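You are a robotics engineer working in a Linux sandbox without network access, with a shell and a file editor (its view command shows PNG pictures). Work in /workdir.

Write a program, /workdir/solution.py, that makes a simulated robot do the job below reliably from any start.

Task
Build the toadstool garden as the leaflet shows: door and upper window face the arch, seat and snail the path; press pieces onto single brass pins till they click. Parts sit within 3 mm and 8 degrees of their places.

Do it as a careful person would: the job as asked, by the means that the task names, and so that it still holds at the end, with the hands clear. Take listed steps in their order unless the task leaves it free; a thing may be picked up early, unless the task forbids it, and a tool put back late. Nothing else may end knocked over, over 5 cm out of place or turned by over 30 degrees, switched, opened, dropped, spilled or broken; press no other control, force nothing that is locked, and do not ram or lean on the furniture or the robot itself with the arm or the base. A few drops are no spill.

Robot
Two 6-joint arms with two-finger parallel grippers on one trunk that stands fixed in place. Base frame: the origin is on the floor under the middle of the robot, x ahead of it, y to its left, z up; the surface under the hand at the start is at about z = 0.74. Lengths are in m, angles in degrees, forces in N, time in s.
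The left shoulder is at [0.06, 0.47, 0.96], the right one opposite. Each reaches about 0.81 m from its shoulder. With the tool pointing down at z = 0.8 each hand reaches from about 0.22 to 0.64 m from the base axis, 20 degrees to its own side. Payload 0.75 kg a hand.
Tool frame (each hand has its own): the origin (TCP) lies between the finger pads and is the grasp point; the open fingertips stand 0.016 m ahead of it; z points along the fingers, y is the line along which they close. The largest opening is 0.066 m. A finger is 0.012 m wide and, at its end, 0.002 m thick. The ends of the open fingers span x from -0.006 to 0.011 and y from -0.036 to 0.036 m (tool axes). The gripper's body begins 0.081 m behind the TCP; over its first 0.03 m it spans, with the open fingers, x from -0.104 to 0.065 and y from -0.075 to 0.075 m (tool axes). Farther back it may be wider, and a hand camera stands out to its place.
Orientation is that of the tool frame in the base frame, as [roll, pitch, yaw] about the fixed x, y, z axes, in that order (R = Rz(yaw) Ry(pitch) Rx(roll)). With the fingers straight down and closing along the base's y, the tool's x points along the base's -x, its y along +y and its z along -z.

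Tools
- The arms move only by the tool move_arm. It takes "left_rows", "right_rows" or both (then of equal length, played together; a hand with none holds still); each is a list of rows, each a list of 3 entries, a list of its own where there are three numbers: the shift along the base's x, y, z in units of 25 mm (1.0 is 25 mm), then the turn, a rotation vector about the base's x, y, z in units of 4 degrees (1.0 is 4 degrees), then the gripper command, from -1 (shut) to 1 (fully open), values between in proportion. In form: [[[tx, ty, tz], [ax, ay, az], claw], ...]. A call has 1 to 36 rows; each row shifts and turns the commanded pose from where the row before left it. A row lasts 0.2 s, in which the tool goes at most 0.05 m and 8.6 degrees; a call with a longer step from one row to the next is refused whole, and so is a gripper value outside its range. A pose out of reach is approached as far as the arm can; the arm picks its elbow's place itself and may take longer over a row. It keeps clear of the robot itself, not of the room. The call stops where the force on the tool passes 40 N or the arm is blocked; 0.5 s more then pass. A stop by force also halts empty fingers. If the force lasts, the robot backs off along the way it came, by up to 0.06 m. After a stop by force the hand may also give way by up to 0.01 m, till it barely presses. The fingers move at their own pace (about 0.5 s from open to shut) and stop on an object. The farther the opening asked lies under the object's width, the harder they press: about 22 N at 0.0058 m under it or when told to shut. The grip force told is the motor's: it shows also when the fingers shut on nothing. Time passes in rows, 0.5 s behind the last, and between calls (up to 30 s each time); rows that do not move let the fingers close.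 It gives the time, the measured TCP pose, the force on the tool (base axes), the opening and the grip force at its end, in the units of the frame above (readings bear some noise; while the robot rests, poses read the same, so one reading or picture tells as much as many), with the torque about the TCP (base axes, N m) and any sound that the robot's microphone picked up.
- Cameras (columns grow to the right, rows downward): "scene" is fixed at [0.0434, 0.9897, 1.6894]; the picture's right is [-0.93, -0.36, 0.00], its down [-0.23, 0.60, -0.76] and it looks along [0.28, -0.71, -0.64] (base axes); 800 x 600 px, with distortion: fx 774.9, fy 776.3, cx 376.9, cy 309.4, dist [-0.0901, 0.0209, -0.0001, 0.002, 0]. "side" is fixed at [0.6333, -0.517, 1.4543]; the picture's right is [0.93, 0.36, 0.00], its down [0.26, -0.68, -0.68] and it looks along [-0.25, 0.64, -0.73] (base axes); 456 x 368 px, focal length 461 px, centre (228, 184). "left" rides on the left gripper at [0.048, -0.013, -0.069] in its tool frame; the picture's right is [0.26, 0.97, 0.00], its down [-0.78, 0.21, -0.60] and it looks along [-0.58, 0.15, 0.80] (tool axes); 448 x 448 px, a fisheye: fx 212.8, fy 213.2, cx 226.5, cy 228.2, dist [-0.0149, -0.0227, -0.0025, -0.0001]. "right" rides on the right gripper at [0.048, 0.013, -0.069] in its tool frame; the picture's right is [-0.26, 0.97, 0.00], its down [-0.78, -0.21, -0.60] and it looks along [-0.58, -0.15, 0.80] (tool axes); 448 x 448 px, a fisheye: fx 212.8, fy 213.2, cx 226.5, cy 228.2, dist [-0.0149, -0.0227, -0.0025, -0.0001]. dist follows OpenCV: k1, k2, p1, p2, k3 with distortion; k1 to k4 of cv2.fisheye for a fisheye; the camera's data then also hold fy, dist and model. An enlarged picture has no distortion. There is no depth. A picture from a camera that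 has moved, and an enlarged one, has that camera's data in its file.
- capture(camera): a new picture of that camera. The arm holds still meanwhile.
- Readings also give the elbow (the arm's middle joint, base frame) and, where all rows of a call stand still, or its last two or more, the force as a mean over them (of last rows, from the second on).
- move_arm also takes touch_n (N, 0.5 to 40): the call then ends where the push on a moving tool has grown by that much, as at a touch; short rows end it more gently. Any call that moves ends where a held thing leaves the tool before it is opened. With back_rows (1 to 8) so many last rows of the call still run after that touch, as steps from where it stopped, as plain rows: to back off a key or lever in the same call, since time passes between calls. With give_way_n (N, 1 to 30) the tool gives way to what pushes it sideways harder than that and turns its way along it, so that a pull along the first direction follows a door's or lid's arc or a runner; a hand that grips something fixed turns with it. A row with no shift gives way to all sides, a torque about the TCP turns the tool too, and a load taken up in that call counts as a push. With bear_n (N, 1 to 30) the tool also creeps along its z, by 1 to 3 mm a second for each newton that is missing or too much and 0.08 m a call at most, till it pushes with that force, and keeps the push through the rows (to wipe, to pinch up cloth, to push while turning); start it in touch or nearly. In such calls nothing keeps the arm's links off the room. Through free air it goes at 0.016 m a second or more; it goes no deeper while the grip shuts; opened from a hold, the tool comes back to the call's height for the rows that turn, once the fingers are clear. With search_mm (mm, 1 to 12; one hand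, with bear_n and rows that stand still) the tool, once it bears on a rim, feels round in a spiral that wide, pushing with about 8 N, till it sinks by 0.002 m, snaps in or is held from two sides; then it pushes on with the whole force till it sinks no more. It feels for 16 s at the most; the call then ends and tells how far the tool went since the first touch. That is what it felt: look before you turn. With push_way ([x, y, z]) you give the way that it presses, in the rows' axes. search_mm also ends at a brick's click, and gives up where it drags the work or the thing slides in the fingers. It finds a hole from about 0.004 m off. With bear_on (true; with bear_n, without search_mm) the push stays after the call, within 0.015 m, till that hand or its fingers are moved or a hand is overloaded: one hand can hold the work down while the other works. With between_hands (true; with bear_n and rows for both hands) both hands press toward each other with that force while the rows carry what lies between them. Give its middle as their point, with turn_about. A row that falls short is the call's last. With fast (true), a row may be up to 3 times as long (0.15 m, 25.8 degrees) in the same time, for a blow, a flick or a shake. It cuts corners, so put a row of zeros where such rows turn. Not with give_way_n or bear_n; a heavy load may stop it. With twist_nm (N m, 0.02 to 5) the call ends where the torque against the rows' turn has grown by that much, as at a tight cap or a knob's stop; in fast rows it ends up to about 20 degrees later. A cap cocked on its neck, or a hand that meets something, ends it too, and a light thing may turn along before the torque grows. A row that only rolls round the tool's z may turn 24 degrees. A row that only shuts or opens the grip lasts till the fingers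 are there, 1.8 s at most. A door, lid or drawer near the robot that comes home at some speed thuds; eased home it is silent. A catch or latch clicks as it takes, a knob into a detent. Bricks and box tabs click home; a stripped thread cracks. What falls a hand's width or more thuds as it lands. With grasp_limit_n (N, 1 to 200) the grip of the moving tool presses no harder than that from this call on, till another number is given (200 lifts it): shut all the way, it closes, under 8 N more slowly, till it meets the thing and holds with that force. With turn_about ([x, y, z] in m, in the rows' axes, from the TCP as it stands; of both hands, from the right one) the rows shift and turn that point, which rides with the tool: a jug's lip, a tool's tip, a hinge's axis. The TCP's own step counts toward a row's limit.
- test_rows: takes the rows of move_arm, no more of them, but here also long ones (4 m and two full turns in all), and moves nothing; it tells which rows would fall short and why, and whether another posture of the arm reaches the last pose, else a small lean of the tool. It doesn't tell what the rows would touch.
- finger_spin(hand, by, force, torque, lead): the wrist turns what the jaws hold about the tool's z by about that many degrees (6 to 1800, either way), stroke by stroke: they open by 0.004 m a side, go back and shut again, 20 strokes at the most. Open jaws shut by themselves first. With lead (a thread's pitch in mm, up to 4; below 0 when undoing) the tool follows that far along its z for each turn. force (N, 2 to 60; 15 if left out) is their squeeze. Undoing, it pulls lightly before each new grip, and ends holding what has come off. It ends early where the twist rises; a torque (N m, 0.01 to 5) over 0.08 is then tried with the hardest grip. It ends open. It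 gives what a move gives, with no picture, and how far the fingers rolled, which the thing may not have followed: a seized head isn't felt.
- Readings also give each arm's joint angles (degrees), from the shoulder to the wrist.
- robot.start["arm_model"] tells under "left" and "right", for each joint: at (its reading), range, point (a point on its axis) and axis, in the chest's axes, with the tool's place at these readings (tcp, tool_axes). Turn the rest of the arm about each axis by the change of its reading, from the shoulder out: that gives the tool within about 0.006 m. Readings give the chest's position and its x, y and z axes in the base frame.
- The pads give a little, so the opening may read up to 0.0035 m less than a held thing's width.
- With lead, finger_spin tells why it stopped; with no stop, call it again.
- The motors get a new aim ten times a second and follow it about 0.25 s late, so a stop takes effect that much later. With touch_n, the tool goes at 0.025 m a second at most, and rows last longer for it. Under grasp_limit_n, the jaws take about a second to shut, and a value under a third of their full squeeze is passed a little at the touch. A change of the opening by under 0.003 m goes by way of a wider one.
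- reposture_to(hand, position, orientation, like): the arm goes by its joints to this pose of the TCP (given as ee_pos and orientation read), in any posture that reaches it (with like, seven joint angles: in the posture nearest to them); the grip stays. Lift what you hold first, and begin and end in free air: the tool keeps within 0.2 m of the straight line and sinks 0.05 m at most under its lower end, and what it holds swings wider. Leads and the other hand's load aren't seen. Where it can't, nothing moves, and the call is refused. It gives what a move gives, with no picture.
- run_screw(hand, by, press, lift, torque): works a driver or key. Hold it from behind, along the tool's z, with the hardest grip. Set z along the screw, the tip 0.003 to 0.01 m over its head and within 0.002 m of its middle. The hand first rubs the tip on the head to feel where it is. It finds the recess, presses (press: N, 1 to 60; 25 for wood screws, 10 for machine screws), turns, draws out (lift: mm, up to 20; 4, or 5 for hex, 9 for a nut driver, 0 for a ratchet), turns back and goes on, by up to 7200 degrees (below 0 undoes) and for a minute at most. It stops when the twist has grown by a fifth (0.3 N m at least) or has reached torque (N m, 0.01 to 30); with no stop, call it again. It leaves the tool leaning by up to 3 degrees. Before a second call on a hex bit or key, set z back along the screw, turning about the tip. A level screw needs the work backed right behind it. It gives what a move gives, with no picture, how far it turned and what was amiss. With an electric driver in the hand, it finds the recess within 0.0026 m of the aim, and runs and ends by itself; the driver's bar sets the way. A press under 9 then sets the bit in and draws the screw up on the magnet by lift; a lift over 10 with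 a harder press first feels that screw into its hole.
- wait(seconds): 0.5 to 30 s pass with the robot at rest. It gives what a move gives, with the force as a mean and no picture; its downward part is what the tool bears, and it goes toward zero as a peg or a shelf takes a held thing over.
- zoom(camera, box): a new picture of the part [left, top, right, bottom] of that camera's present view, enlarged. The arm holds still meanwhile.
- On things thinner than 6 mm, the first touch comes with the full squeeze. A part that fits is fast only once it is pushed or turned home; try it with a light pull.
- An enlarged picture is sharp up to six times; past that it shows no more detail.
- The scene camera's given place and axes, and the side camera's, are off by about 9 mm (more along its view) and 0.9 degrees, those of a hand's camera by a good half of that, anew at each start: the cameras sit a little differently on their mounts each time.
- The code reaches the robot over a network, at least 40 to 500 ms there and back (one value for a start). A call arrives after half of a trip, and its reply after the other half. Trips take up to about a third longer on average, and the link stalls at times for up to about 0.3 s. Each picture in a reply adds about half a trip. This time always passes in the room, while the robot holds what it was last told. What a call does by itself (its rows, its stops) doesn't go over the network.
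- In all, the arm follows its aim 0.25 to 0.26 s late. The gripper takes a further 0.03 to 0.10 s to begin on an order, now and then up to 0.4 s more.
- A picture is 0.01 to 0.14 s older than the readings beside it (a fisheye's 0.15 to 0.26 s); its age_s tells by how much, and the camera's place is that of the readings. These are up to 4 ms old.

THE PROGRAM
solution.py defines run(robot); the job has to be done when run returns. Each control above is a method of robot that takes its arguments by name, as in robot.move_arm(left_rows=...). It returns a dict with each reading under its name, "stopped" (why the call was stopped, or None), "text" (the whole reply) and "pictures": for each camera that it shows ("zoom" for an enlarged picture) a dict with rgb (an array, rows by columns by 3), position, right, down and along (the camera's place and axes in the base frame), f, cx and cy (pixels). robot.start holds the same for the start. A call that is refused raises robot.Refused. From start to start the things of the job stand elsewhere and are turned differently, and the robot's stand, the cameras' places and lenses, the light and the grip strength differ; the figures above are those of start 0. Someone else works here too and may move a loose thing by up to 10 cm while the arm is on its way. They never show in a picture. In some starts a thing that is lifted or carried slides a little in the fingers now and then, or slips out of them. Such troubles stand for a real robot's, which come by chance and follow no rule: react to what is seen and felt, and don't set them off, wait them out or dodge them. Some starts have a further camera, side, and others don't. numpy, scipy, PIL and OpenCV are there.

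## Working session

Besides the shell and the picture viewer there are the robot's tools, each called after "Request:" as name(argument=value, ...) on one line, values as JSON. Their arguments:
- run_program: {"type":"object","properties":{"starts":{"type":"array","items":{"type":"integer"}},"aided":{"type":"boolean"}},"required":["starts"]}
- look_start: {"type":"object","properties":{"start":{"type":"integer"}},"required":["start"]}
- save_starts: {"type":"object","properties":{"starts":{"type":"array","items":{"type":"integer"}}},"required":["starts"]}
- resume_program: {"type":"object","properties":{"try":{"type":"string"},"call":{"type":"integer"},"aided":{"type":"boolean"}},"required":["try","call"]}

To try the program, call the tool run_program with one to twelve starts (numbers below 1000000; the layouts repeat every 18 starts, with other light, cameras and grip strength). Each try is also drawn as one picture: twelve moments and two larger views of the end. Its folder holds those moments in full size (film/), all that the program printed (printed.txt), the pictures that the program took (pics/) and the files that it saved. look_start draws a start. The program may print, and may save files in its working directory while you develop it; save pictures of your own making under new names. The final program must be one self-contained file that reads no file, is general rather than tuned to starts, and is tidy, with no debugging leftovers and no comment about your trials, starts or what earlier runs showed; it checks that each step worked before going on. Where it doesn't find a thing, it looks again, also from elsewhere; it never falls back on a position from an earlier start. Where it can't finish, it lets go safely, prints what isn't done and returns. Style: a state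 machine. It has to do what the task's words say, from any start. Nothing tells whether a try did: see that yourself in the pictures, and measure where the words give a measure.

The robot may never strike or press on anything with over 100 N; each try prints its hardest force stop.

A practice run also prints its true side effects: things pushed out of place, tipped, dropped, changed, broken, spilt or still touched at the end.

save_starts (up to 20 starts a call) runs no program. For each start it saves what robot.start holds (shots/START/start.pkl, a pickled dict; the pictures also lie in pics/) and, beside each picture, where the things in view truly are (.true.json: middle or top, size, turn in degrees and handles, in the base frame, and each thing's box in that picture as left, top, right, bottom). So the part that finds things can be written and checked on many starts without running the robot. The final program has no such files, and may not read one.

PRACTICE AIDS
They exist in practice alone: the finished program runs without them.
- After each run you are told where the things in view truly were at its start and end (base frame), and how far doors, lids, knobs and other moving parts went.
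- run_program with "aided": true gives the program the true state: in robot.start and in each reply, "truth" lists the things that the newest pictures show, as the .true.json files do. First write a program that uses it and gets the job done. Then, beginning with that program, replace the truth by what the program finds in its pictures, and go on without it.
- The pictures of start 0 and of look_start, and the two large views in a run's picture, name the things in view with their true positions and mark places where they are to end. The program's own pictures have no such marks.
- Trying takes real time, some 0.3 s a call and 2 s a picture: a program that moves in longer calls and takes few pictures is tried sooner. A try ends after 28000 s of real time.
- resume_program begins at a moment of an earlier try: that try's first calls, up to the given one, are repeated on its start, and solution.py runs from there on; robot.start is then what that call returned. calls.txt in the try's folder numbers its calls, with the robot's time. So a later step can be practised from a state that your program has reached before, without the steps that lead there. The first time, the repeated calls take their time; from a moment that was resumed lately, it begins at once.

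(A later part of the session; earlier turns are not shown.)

```bash
cd /workdir && cat dev/ends.py | head -40 && python dev/ends.py 042; ls runs/042_start161 runs/042_start161/film
```

```text
import glob,sys,cv2,numpy as np,json
ims=[]
for d in sorted(glob.glob(f'/workdir/runs/{int(sys.argv[1]):03d}_start*'),key=lambda d:int(d.split('_start')[1])):
    P=sorted(glob.glob(d+'/pics/*zoom.png'),key=lambda f:int(f.split('/')[-1].split('_')[0]))
    F=[json.load(open(f[:-3]+'json')) for f in P[-25:]]
    fs=[f.get('f') or f.get('focal') or f.get('fx') for f in F]; k=int(np.argmax(fs))
    k=max(i for i,f in enumerate(fs) if f>0.97*max(fs))
    col=[]
    for f in (P[-25:][k],P[-1]):
        im=cv2.resize(cv2.imread(f),(250,250),interpolation=cv2.INTER_AREA)[::-1,::-1].copy(); cv2.putText(im,d.split('_start')[1],(3,14),0,0.5,(0,255,255),1); col.append(im)
    ims.append(np.hstack(col))
while len(ims)%3: ims.append(ims[0]*0)
cv2.imwrite('/workdir/dev/v.png',np.vstack([np.hstack(ims[i:i+3]) for i in range(0,len(ims),3)]))
runs/042_start161:
calls.txt
film
film.png
pics
printed.txt
solution.py

runs/042_start161/film:
00_0s.png
01_31s.png
02_80s.png
03_116s.png
04_188s.png
05_235s.png
06_323s.png
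07_402s.png
08_553s.png
09_686s.png
10_893s.png
11_984s.png
```

View /workdir/dev/v.png

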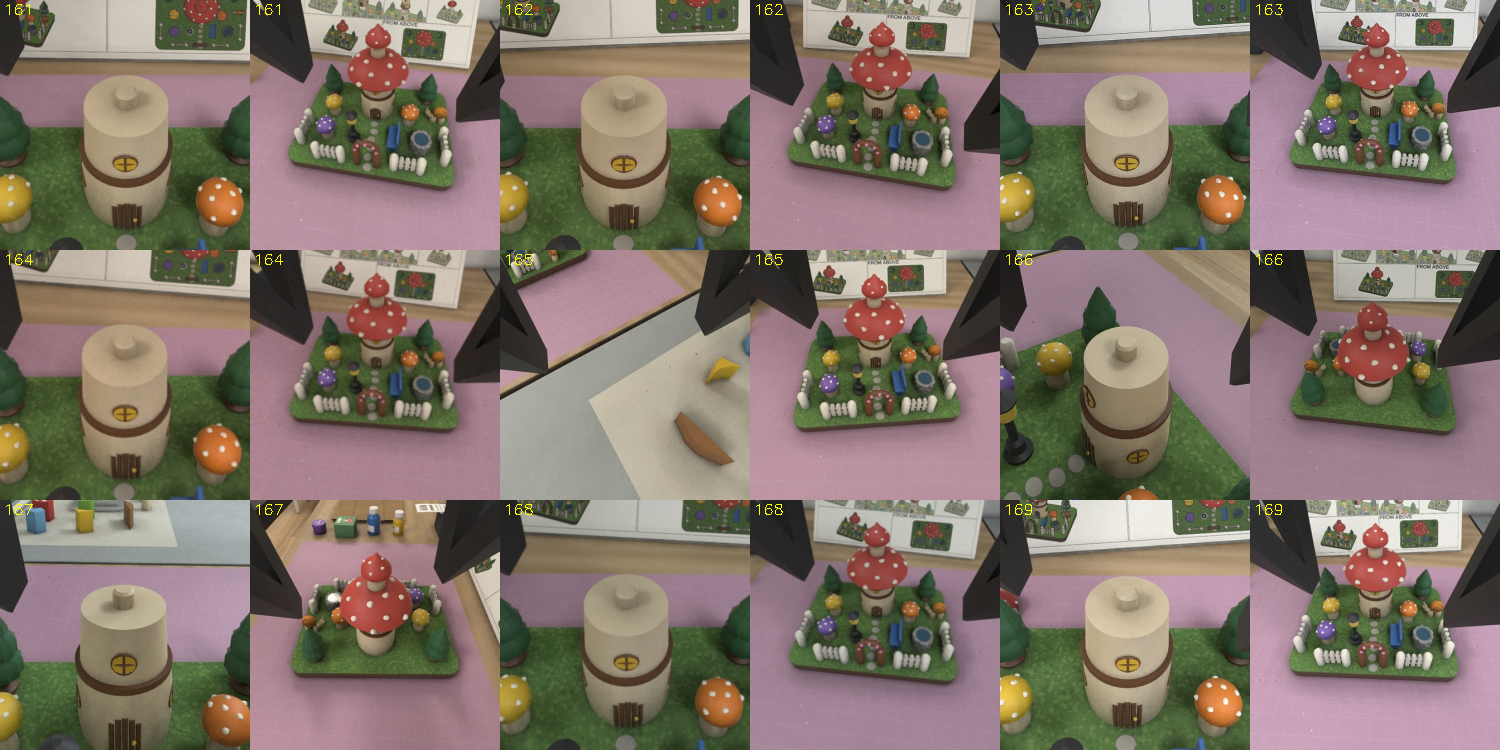

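Request:
run_program(starts=[170,171,172,173,174,175,176,177,178])

```text
start 170: the program ran to its end; ended at 1024 s after 801 calls; force stops 0; side effects: none; picture: runs/043_start170/film.png
truly, at the start (base frame, m): garden base middle [0.47, -0.099, 0.753], turned -89.0 degrees; picket fence middle [0.542, -0.284, 0.755], turned -153.0 degrees; picket fence middle [0.605, -0.135, 0.755], turned -176.0 degrees; picket fence middle [0.68, -0.268, 0.755], turned 84.0 degrees; picket fence middle [0.723, -0.301, 0.755], turned -50.0 degrees; rose arch middle [0.594, -0.203, 0.768], turned -75.0 degrees; blue garden seat middle [0.586, -0.341, 0.755], turned -130.0 degrees; orange snail middle [0.486, -0.277, 0.756], turned 51.0 degrees; battery tea light middle [0.292, 0.161, 0.757], turned -133.0 degrees; lower cottage storey middle [0.397, 0.143, 0.763], turned -67.0 degrees; upper cottage storey middle [0.485, 0.142, 0.767], turned -110.0 degrees; red cottage roof middle [0.585, 0.13, 0.771], turned -92.0 degrees; stone well middle [0.357, -0.252, 0.75], turned -85.0 degrees; tiny yellow toadstool middle [0.427, -0.266, 0.758], turned -28.0 degrees; tiny purple toadstool middle [0.326, -0.172, 0.758], turned -133.0 degrees; tiny orange toadstool middle [0.282, -0.25, 0.758], turned 111.0 degrees
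truly, at the end (base frame, m): garden base middle [0.47, -0.099, 0.753], turned -89.0 degrees; picket fence middle [0.4, -0.155, 0.773], turned -89.0 degrees; picket fence middle [0.398, -0.045, 0.773], turned -89.0 degrees; picket fence middle [0.432, 0.006, 0.773], turned 1.0 degrees; picket fence middle [0.436, -0.206, 0.773], turned 2.0 degrees; rose arch middle [0.399, -0.101, 0.786], turned -89.0 degrees; blue garden seat middle [0.437, -0.133, 0.773], turned -179.0 degrees; orange snail middle [0.489, -0.196, 0.774], turned -89.0 degrees; battery tea light middle [0.501, -0.099, 0.775], turned -132.0 degrees; lower cottage storey middle [0.501, -0.098, 0.781], turned -89.0 degrees; upper cottage storey middle [0.501, -0.099, 0.824], turned -89.0 degrees; red cottage roof middle [0.5, -0.099, 0.872], turned -153.0 degrees; stone well middle [0.437, -0.173, 0.768], turned 32.0 degrees; tiny yellow toadstool middle [0.478, -0.027, 0.776], turned -75.0 degrees; tiny purple toadstool middle [0.432, -0.03, 0.776], turned 164.0 degrees; tiny orange toadstool middle [0.479, -0.154, 0.776], turned 60.0 degrees
trouble: the purple toadstool is not where it was
the garden is built

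start 171: the program ran to its end; ended at 1171 s after 822 calls; force stops 0; side effects: none; picture: runs/043_start171/film.png
truly, at the start (base frame, m): garden base middle [0.487, 0.029, 0.753], turned -91.0 degrees; picket fence middle [0.636, -0.174, 0.755], turned 133.0 degrees; picket fence middle [0.666, -0.268, 0.755], turned -4.0 degrees; picket fence middle [0.572, -0.173, 0.755], turned 78.0 degrees; picket fence middle [0.295, -0.042, 0.755], turned -167.0 degrees; rose arch middle [0.52, -0.203, 0.768], turned -97.0 degrees; blue garden seat middle [0.317, -0.089, 0.755], turned 160.0 degrees; orange snail middle [0.352, -0.029, 0.756], turned 7.0 degrees; battery tea light middle [0.311, 0.178, 0.757], turned -77.0 degrees; lower cottage storey middle [0.392, 0.223, 0.763], turned -172.0 degrees; upper cottage storey middle [0.648, 0.039, 0.767], turned -15.0 degrees; red cottage roof middle [0.603, 0.245, 0.771], turned 165.0 degrees; stone well middle [0.433, -0.233, 0.75], turned -1.0 degrees; tiny yellow toadstool middle [0.404, -0.18, 0.758], turned -163.0 degrees; tiny purple toadstool middle [0.355, -0.261, 0.758], turned -136.0 degrees; tiny orange toadstool middle [0.282, 0.115, 0.758], turned 80.0 degrees
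truly, at the end (base frame, m): garden base middle [0.487, 0.029, 0.753], turned -91.0 degrees; picket fence middle [0.452, 0.135, 0.773], turned 0.0 degrees; picket fence middle [0.415, -0.025, 0.773], turned 89.0 degrees; picket fence middle [0.417, 0.085, 0.773], turned 89.0 degrees; picket fence middle [0.45, -0.077, 0.773], turned 179.0 degrees; rose arch middle [0.416, 0.03, 0.786], turned -91.0 degrees; blue garden seat middle [0.453, -0.003, 0.773], turned 178.0 degrees; orange snail middle [0.503, -0.067, 0.774], turned -91.0 degrees; battery tea light middle [0.518, 0.029, 0.775], turned -5.0 degrees; lower cottage storey middle [0.519, 0.028, 0.781], turned -92.0 degrees; upper cottage storey middle [0.519, 0.029, 0.824], turned -92.0 degrees; red cottage roof middle [0.519, 0.028, 0.872], turned 121.0 degrees; stone well middle [0.452, -0.044, 0.768], turned 11.0 degrees; tiny yellow toadstool middle [0.498, 0.101, 0.776], turned -117.0 degrees; tiny purple toadstool middle [0.452, 0.099, 0.776], turned -121.0 degrees; tiny orange toadstool middle [0.494, -0.026, 0.776], turned -156.0 degrees
the garden is built

start 172: the program ran to its end; ended at 959 s after 767 calls; force stops 0; side effects: none; picture: runs/043_start172/film.png
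truly, at the start (base frame, m): garden base middle [0.482, -0.088, 0.753], turned -90.0 degrees; picket fence middle [0.51, -0.318, 0.755], turned -105.0 degrees; picket fence middle [0.423, -0.258, 0.755], turned 13.0 degrees; picket fence middle [0.32, -0.272, 0.755], turned -53.0 degrees; picket fence middle [0.605, -0.162, 0.755], turned 128.0 degrees; rose arch middle [0.546, -0.304, 0.768], turned -91.0 degrees; blue garden seat middle [0.594, -0.345, 0.755], turned 129.0 degrees; orange snail middle [0.292, -0.003, 0.756], turned 14.0 degrees; battery tea light middle [0.326, -0.069, 0.757], turned 159.0 degrees; lower cottage storey middle [0.389, 0.12, 0.763], turned -83.0 degrees; upper cottage storey middle [0.482, 0.116, 0.767], turned -98.0 degrees; red cottage roof middle [0.587, 0.139, 0.771], turned -88.0 degrees; stone well middle [0.276, 0.054, 0.75], turned 3.0 degrees; tiny yellow toadstool middle [0.274, -0.141, 0.758], turned 120.0 degrees; tiny purple toadstool middle [0.291, -0.197, 0.758], turned 33.0 degrees; tiny orange toadstool middle [0.326, -0.336, 0.758], turned 174.0 degrees
truly, at the end (base frame, m): garden base middle [0.482, -0.088, 0.753], turned -90.0 degrees; picket fence middle [0.411, -0.143, 0.773], turned -90.0 degrees; picket fence middle [0.411, -0.033, 0.773], turned 90.0 degrees; picket fence middle [0.445, -0.194, 0.773], turned -180.0 degrees; picket fence middle [0.446, 0.018, 0.773], turned 180.0 degrees; rose arch middle [0.411, -0.088, 0.786], turned -91.0 degrees; blue garden seat middle [0.449, -0.121, 0.773], turned -179.0 degrees; orange snail middle [0.499, -0.184, 0.774], turned -91.0 degrees; battery tea light middle [0.513, -0.088, 0.775], turned 113.0 degrees; lower cottage storey middle [0.514, -0.087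, 0.781], turned -90.0 degrees; upper cottage storey middle [0.515, -0.087, 0.824], turned -89.0 degrees; red cottage roof middle [0.514, -0.087, 0.872], turned -132.0 degrees; stone well middle [0.448, -0.161, 0.768], turned 4.0 degrees; tiny yellow toadstool middle [0.492, -0.016, 0.776], turned 3.0 degrees; tiny purple toadstool middle [0.446, -0.018, 0.776], turned 27.0 degrees; tiny orange toadstool middle [0.49, -0.143, 0.776], turned 121.0 degrees
the garden is built

start 173: the program ran to its end; ended at 1076 s after 830 calls; force stops 0; side effects: none; picture: runs/043_start173/film.png
truly, at the start (base frame, m): garden base middle [0.482, 0.112, 0.753], turned -90.0 degrees; picket fence middle [0.583, -0.14, 0.755], turned -18.0 degrees; picket fence middle [0.6, 0.216, 0.755], turned -100.0 degrees; picket fence middle [0.488, -0.123, 0.755], turned 110.0 degrees; picket fence middle [0.638, 0.105, 0.755], turned 90.0 degrees; rose arch middle [0.557, -0.076, 0.768], turned -79.0 degrees; blue garden seat middle [0.653, -0.074, 0.755], turned -179.0 degrees; orange snail middle [0.438, -0.055, 0.756], turned 91.0 degrees; battery tea light middle [0.286, 0.133, 0.757], turned -168.0 degrees; lower cottage storey middle [0.412, 0.32, 0.763], turned -73.0 degrees; upper cottage storey middle [0.533, 0.307, 0.767], turned -98.0 degrees; red cottage roof middle [0.653, 0.315, 0.771], turned -86.0 degrees; stone well middle [0.289, 0.06, 0.75], turned 59.0 degrees; tiny yellow toadstool middle [0.308, -0.043, 0.758], turned 88.0 degrees; tiny purple toadstool middle [0.363, 0.064, 0.758], turned 83.0 degrees; tiny orange toadstool middle [0.297, 0.202, 0.758], turned -56.0 degrees
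truly, at the end (base frame, m): garden base middle [0.482, 0.112, 0.753], turned -90.0 degrees; picket fence middle [0.411, 0.167, 0.773], turned 90.0 degrees; picket fence middle [0.411, 0.057, 0.773], turned -90.0 degrees; picket fence middle [0.445, 0.006, 0.773], turned 0.0 degrees; picket fence middle [0.445, 0.218, 0.773], turned 0.0 degrees; rose arch middle [0.411, 0.112, 0.786], turned -90.0 degrees; blue garden seat middle [0.449, 0.079, 0.773], turned 180.0 degrees; orange snail middle [0.498, 0.016, 0.774], turned -90.0 degrees; battery tea light middle [0.513, 0.113, 0.775], turned -167.0 degrees; lower cottage storey middle [0.513, 0.113, 0.781], turned -89.0 degrees; upper cottage storey middle [0.513, 0.113, 0.824], turned -89.0 degrees; red cottage roof middle [0.512, 0.113, 0.872], turned -116.0 degrees; stone well middle [0.448, 0.039, 0.768], turned 16.0 degrees; tiny yellow toadstool middle [0.492, 0.184, 0.776], turned 121.0 degrees; tiny purple toadstool middle [0.446, 0.182, 0.776], turned 71.0 degrees; tiny orange toadstool middle [0.49, 0.057, 0.776], turned 16.0 degrees
trouble: the well is not where it was
the garden is built

start 174: the program ran to its end; ended at 1348 s after 848 calls; force stops 0; side effects: none; picture: runs/043_start174/film.png
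truly, at the start (base frame, m): garden base middle [0.512, -0.039, 0.753], turned -86.0 degrees; picket fence middle [0.687, -0.158, 0.755], turned 135.0 degrees; picket fence middle [0.519, -0.221, 0.755], turned -40.0 degrees; picket fence middle [0.57, -0.284, 0.755], turned -33.0 degrees; picket fence middle [0.355, -0.192, 0.755], turned -116.0 degrees; rose arch middle [0.569, -0.214, 0.768], turned -82.0 degrees; blue garden seat middle [0.421, -0.29, 0.755], turned -148.0 degrees; orange snail middle [0.343, -0.271, 0.756], turned 111.0 degrees; battery tea light middle [0.425, 0.218, 0.757], turned -106.0 degrees; lower cottage storey middle [0.44, 0.142, 0.763], turned -81.0 degrees; upper cottage storey middle [0.539, 0.192, 0.767], turned -115.0 degrees; red cottage roof middle [0.643, 0.173, 0.771], turned -85.0 degrees; stone well middle [0.343, -0.117, 0.75], turned -141.0 degrees; tiny yellow toadstool middle [0.618, -0.207, 0.758], turned -145.0 degrees; tiny purple toadstool middle [0.416, -0.222, 0.758], turned -105.0 degrees; tiny orange toadstool middle [0.664, -0.049, 0.758], turned 140.0 degrees
truly, at the end (base frame, m): garden base middle [0.511, -0.04, 0.753], turned -86.0 degrees; picket fence middle [0.467, 0.064, 0.773], turned -176.0 degrees; picket fence middle [0.445, -0.099, 0.773], turned 94.0 degrees; picket fence middle [0.436, 0.01, 0.773], turned 94.0 degrees; picket fence middle [0.483, -0.148, 0.773], turned -176.0 degrees; rose arch middle [0.441, -0.045, 0.786], turned -87.0 degrees; blue garden seat middle [0.48, -0.075, 0.773], turned -176.0 degrees; orange snail middle [0.535, -0.135, 0.774], turned -86.0 degrees; battery tea light middle [0.543, -0.037, 0.775], turned -111.0 degrees; lower cottage storey middle [0.543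, -0.036, 0.781], turned -85.0 degrees; upper cottage storey middle [0.543, -0.036, 0.824], turned -86.0 degrees; red cottage roof middle [0.543, -0.035, 0.872], turned -124.0 degrees; stone well middle [0.483, -0.115, 0.768], turned -94.0 degrees; tiny yellow toadstool middle [0.516, 0.033, 0.776], turned -125.0 degrees; tiny purple toadstool middle [0.47, 0.028, 0.776], turned 5.0 degrees; tiny orange toadstool middle [0.523, -0.094, 0.776], turned -151.0 degrees
trouble: the lower storey is not where it was
the garden is built

start 175: the program ran to its end; ended at 1476 s after 917 calls; force stops 0; side effects: none; picture: runs/043_start175/film.png
truly, at the start (base frame, m): garden base middle [0.479, -0.103, 0.753], turned -90.0 degrees; picket fence middle [0.516, -0.335, 0.755], turned -52.0 degrees; picket fence middle [0.355, -0.292, 0.755], turned -130.0 degrees; picket fence middle [0.621, -0.01, 0.755], turned 50.0 degrees; picket fence middle [0.623, -0.151, 0.755], turned 107.0 degrees; rose arch middle [0.616, -0.267, 0.768], turned -106.0 degrees; blue garden seat middle [0.756, -0.342, 0.755], turned -6.0 degrees; orange snail middle [0.611, -0.354, 0.756], turned -20.0 degrees; battery tea light middle [0.338, 0.018, 0.757], turned 7.0 degrees; lower cottage storey middle [0.405, 0.097, 0.763], turned -75.0 degrees; upper cottage storey middle [0.485, 0.142, 0.767], turned -110.0 degrees; red cottage roof middle [0.582, 0.112, 0.771], turned -90.0 degrees; stone well middle [0.298, -0.333, 0.75], turned 117.0 degrees; tiny yellow toadstool middle [0.278, -0.054, 0.758], turned -95.0 degrees; tiny purple toadstool middle [0.462, -0.305, 0.758], turned -178.0 degrees; tiny orange toadstool middle [0.278, -0.147, 0.758], turned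 -57.0 degrees
truly, at the end (base frame, m): garden base middle [0.479, -0.103, 0.753], turned -90.0 degrees; picket fence middle [0.407, -0.158, 0.773], turned -90.0 degrees; picket fence middle [0.443, -0.209, 0.773], turned -180.0 degrees; picket fence middle [0.443, 0.003, 0.773], turned -1.0 degrees; picket fence middle [0.408, -0.049, 0.773], turned 89.0 degrees; rose arch middle [0.407, -0.103, 0.786], turned -90.0 degrees; blue garden seat middle [0.446, -0.137, 0.773], turned -180.0 degrees; orange snail middle [0.496, -0.2, 0.774], turned -90.0 degrees; battery tea light middle [0.511, -0.103, 0.775], turned -1.0 degrees; lower cottage storey middle [0.511, -0.103, 0.781], turned -90.0 degrees; upper cottage storey middle [0.511, -0.102, 0.824], turned -89.0 degrees; red cottage roof middle [0.512, -0.102, 0.872], turned -132.0 degrees; stone well middle [0.445, -0.176, 0.768], turned 174.0 degrees; tiny yellow toadstool middle [0.489, -0.031, 0.776], turned -158.0 degrees; tiny purple toadstool middle [0.443, -0.033, 0.776], turned -108.0 degrees; tiny orange toadstool middle [0.487, -0.158, 0.776], turned 110.0 degrees
trouble: the arm was stopped: stopped in row 8 (left hand): the held thing left the tool; the commanded pose is now the measured one
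trouble: the arm was stopped: stopped in row 1 (right hand): the held thing left the tool; the commanded pose is now the measured one
the garden is built

start 176: the program ran to its end; ended at 1125 s after 716 calls; force stops 0; side effects: none; picture: runs/043_start176/film.png
truly, at the start (base frame, m): garden base middle [0.482, -0.088, 0.753], turned -90.0 degrees; picket fence middle [0.309, -0.157, 0.755], turned 32.0 degrees; picket fence middle [0.291, -0.359, 0.755], turned -83.0 degrees; picket fence middle [0.327, -0.225, 0.755], turned 164.0 degrees; picket fence middle [0.576, -0.327, 0.755], turned 103.0 degrees; rose arch middle [0.52, -0.254, 0.768], turned -53.0 degrees; blue garden seat middle [0.448, -0.258, 0.755], turned 84.0 degrees; orange snail middle [0.621, -0.096, 0.756], turned -125.0 degrees; battery tea light middle [0.373, -0.292, 0.757], turned -99.0 degrees; lower cottage storey middle [0.318, 0.158, 0.763], turned 153.0 degrees; upper cottage storey middle [0.468, 0.104, 0.767], turned -108.0 degrees; red cottage roof middle [0.619, 0.131, 0.771], turned -90.0 degrees; stone well middle [0.628, -0.148, 0.75], turned 74.0 degrees; tiny yellow toadstool middle [0.607, -0.233, 0.758], turned -94.0 degrees; tiny purple toadstool middle [0.296, -0.105, 0.758], turned -156.0 degrees; tiny orange toadstool middle [0.289, -0.299, 0.758], turned 145.0 degrees
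truly, at the end (base frame, m): garden base middle [0.482, -0.088, 0.753], turned -90.0 degrees; picket fence middle [0.446, -0.194, 0.773], turned 1.0 degrees; picket fence middle [0.446, 0.018, 0.773], turned 0.0 degrees; picket fence middle [0.41, -0.143, 0.773], turned -90.0 degrees; picket fence middle [0.411, -0.033, 0.773], turned 89.0 degrees; rose arch middle [0.411, -0.088, 0.786], turned 91.0 degrees; blue garden seat middle [0.448, -0.121, 0.773], turned -180.0 degrees; orange snail middle [0.499, -0.184, 0.774], turned -91.0 degrees; battery tea light middle [0.514, -0.088, 0.775], turned -143.0 degrees; lower cottage storey middle [0.513, -0.087, 0.781], turned -90.0 degrees; upper cottage storey middle [0.513, -0.088, 0.824], turned -89.0 degrees; red cottage roof middle [0.513, -0.088, 0.872], turned -135.0 degrees; stone well middle [0.448, -0.161, 0.768], turned -59.0 degrees; tiny yellow toadstool middle [0.492, -0.016, 0.776], turned -82.0 degrees; tiny purple toadstool middle [0.446, -0.018, 0.776], turned -139.0 degrees; tiny orange toadstool middle [0.49, -0.143, 0.776], turned 83.0 degrees
the garden is built

start 177: the program ran to its end; ended at 994 s after 779 calls; force stops 0; side effects: none; picture: runs/043_start177/film.png
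truly, at the start (base frame, m): garden base middle [0.479, 0.022, 0.753], turned -91.0 degrees; picket fence middle [0.575, -0.239, 0.755], turned 113.0 degrees; picket fence middle [0.62, -0.138, 0.755], turned -90.0 degrees; picket fence middle [0.341, 0.011, 0.755], turned 44.0 degrees; picket fence middle [0.295, -0.126, 0.755], turned 90.0 degrees; rose arch middle [0.513, -0.151, 0.768], turned -78.0 degrees; blue garden seat middle [0.334, -0.15, 0.755], turned -69.0 degrees; orange snail middle [0.433, -0.138, 0.756], turned -174.0 degrees; battery tea light middle [0.322, 0.169, 0.757], turned -87.0 degrees; lower cottage storey middle [0.407, 0.197, 0.763], turned -75.0 degrees; upper cottage storey middle [0.474, 0.274, 0.767], turned -101.0 degrees; red cottage roof middle [0.626, 0.228, 0.771], turned -87.0 degrees; stone well middle [0.525, -0.228, 0.75], turned 145.0 degrees; tiny yellow toadstool middle [0.646, -0.199, 0.758], turned 83.0 degrees; tiny purple toadstool middle [0.578, -0.156, 0.758], turned -84.0 degrees; tiny orange toadstool middle [0.424, -0.193, 0.758], turned 169.0 degrees
truly, at the end (base frame, m): garden base middle [0.478, 0.022, 0.753], turned -91.0 degrees; picket fence middle [0.441, -0.084, 0.773], turned 0.0 degrees; picket fence middle [0.444, 0.129, 0.773], turned -1.0 degrees; picket fence middle [0.408, 0.078, 0.773], turned 89.0 degrees; picket fence middle [0.406, -0.033, 0.773], turned -91.0 degrees; rose arch middle [0.407, 0.022, 0.786], turned -91.0 degrees; blue garden seat middle [0.445, -0.011, 0.773], turned 180.0 degrees; orange snail middle [0.494, -0.075, 0.774], turned -91.0 degrees; battery tea light middle [0.511, 0.021, 0.775], turned -43.0 degrees; lower cottage storey middle [0.51, 0.022, 0.781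], turned -90.0 degrees; upper cottage storey middle [0.509, 0.022, 0.824], turned -91.0 degrees; red cottage roof middle [0.509, 0.021, 0.872], turned -102.0 degrees; stone well middle [0.444, -0.051, 0.768], turned -153.0 degrees; tiny yellow toadstool middle [0.489, 0.094, 0.776], turned -179.0 degrees; tiny purple toadstool middle [0.443, 0.092, 0.776], turned -112.0 degrees; tiny orange toadstool middle [0.486, -0.033, 0.776], turned -175.0 degrees
the garden is built

start 178: the program ran to its end; ended at 1291 s after 864 calls; force stops 0; side effects: none; picture: runs/043_start178/film.png
truly, at the start (base frame, m): garden base middle [0.491, 0.017, 0.753], turned -90.0 degrees; picket fence middle [0.332, -0.107, 0.755], turned 147.0 degrees; picket fence middle [0.344, -0.178, 0.755], turned 60.0 degrees; picket fence middle [0.266, -0.149, 0.755], turned 102.0 degrees; picket fence middle [0.692, -0.232, 0.755], turned 81.0 degrees; rose arch middle [0.54, -0.154, 0.768], turned -57.0 degrees; blue garden seat middle [0.626, 0.117, 0.755], turned -66.0 degrees; orange snail middle [0.439, -0.217, 0.756], turned 93.0 degrees; battery tea light middle [0.356, 0.109, 0.757], turned 70.0 degrees; lower cottage storey middle [0.405, 0.212, 0.763], turned -77.0 degrees; upper cottage storey middle [0.485, 0.242, 0.767], turned -110.0 degrees; red cottage roof middle [0.589, 0.236, 0.771], turned -88.0 degrees; stone well middle [0.642, -0.101, 0.75], turned 138.0 degrees; tiny yellow toadstool middle [0.412, -0.15, 0.758], turned -176.0 degrees; tiny purple toadstool middle [0.372, -0.252, 0.758], turned 11.0 degrees; tiny orange toadstool middle [0.591, -0.183, 0.758], turned 101.0 degrees
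truly, at the end (base frame, m): garden base middle [0.491, 0.017, 0.753], turned -90.0 degrees; picket fence middle [0.42, -0.038, 0.773], turned -91.0 degrees; picket fence middle [0.455, -0.089, 0.773], turned 0.0 degrees; picket fence middle [0.42, 0.072, 0.773], turned 90.0 degrees; picket fence middle [0.455, 0.123, 0.773], turned -180.0 degrees; rose arch middle [0.42, 0.017, 0.786], turned -90.0 degrees; blue garden seat middle [0.458, -0.016, 0.773], turned -180.0 degrees; orange snail middle [0.508, -0.08, 0.774], turned -90.0 degrees; battery tea light middle [0.522, 0.017, 0.775], turned 110.0 degrees; lower cottage storey middle [0.523, 0.018, 0.781], turned -90.0 degrees; upper cottage storey middle [0.522, 0.019, 0.824], turned -89.0 degrees; red cottage roof middle [0.522, 0.019, 0.872], turned -119.0 degrees; stone well middle [0.457, -0.056, 0.768], turned -130.0 degrees; tiny yellow toadstool middle [0.501, 0.089, 0.776], turned 108.0 degrees; tiny purple toadstool middle [0.455, 0.087, 0.776], turned 6.0 degrees; tiny orange toadstool middle [0.499, -0.038, 0.776], turned 160.0 degrees
trouble: the roof is not where it was
the garden is built
```

```bash
cd /workdir && python dev/ends.py 043
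```

```text
(no output)
```

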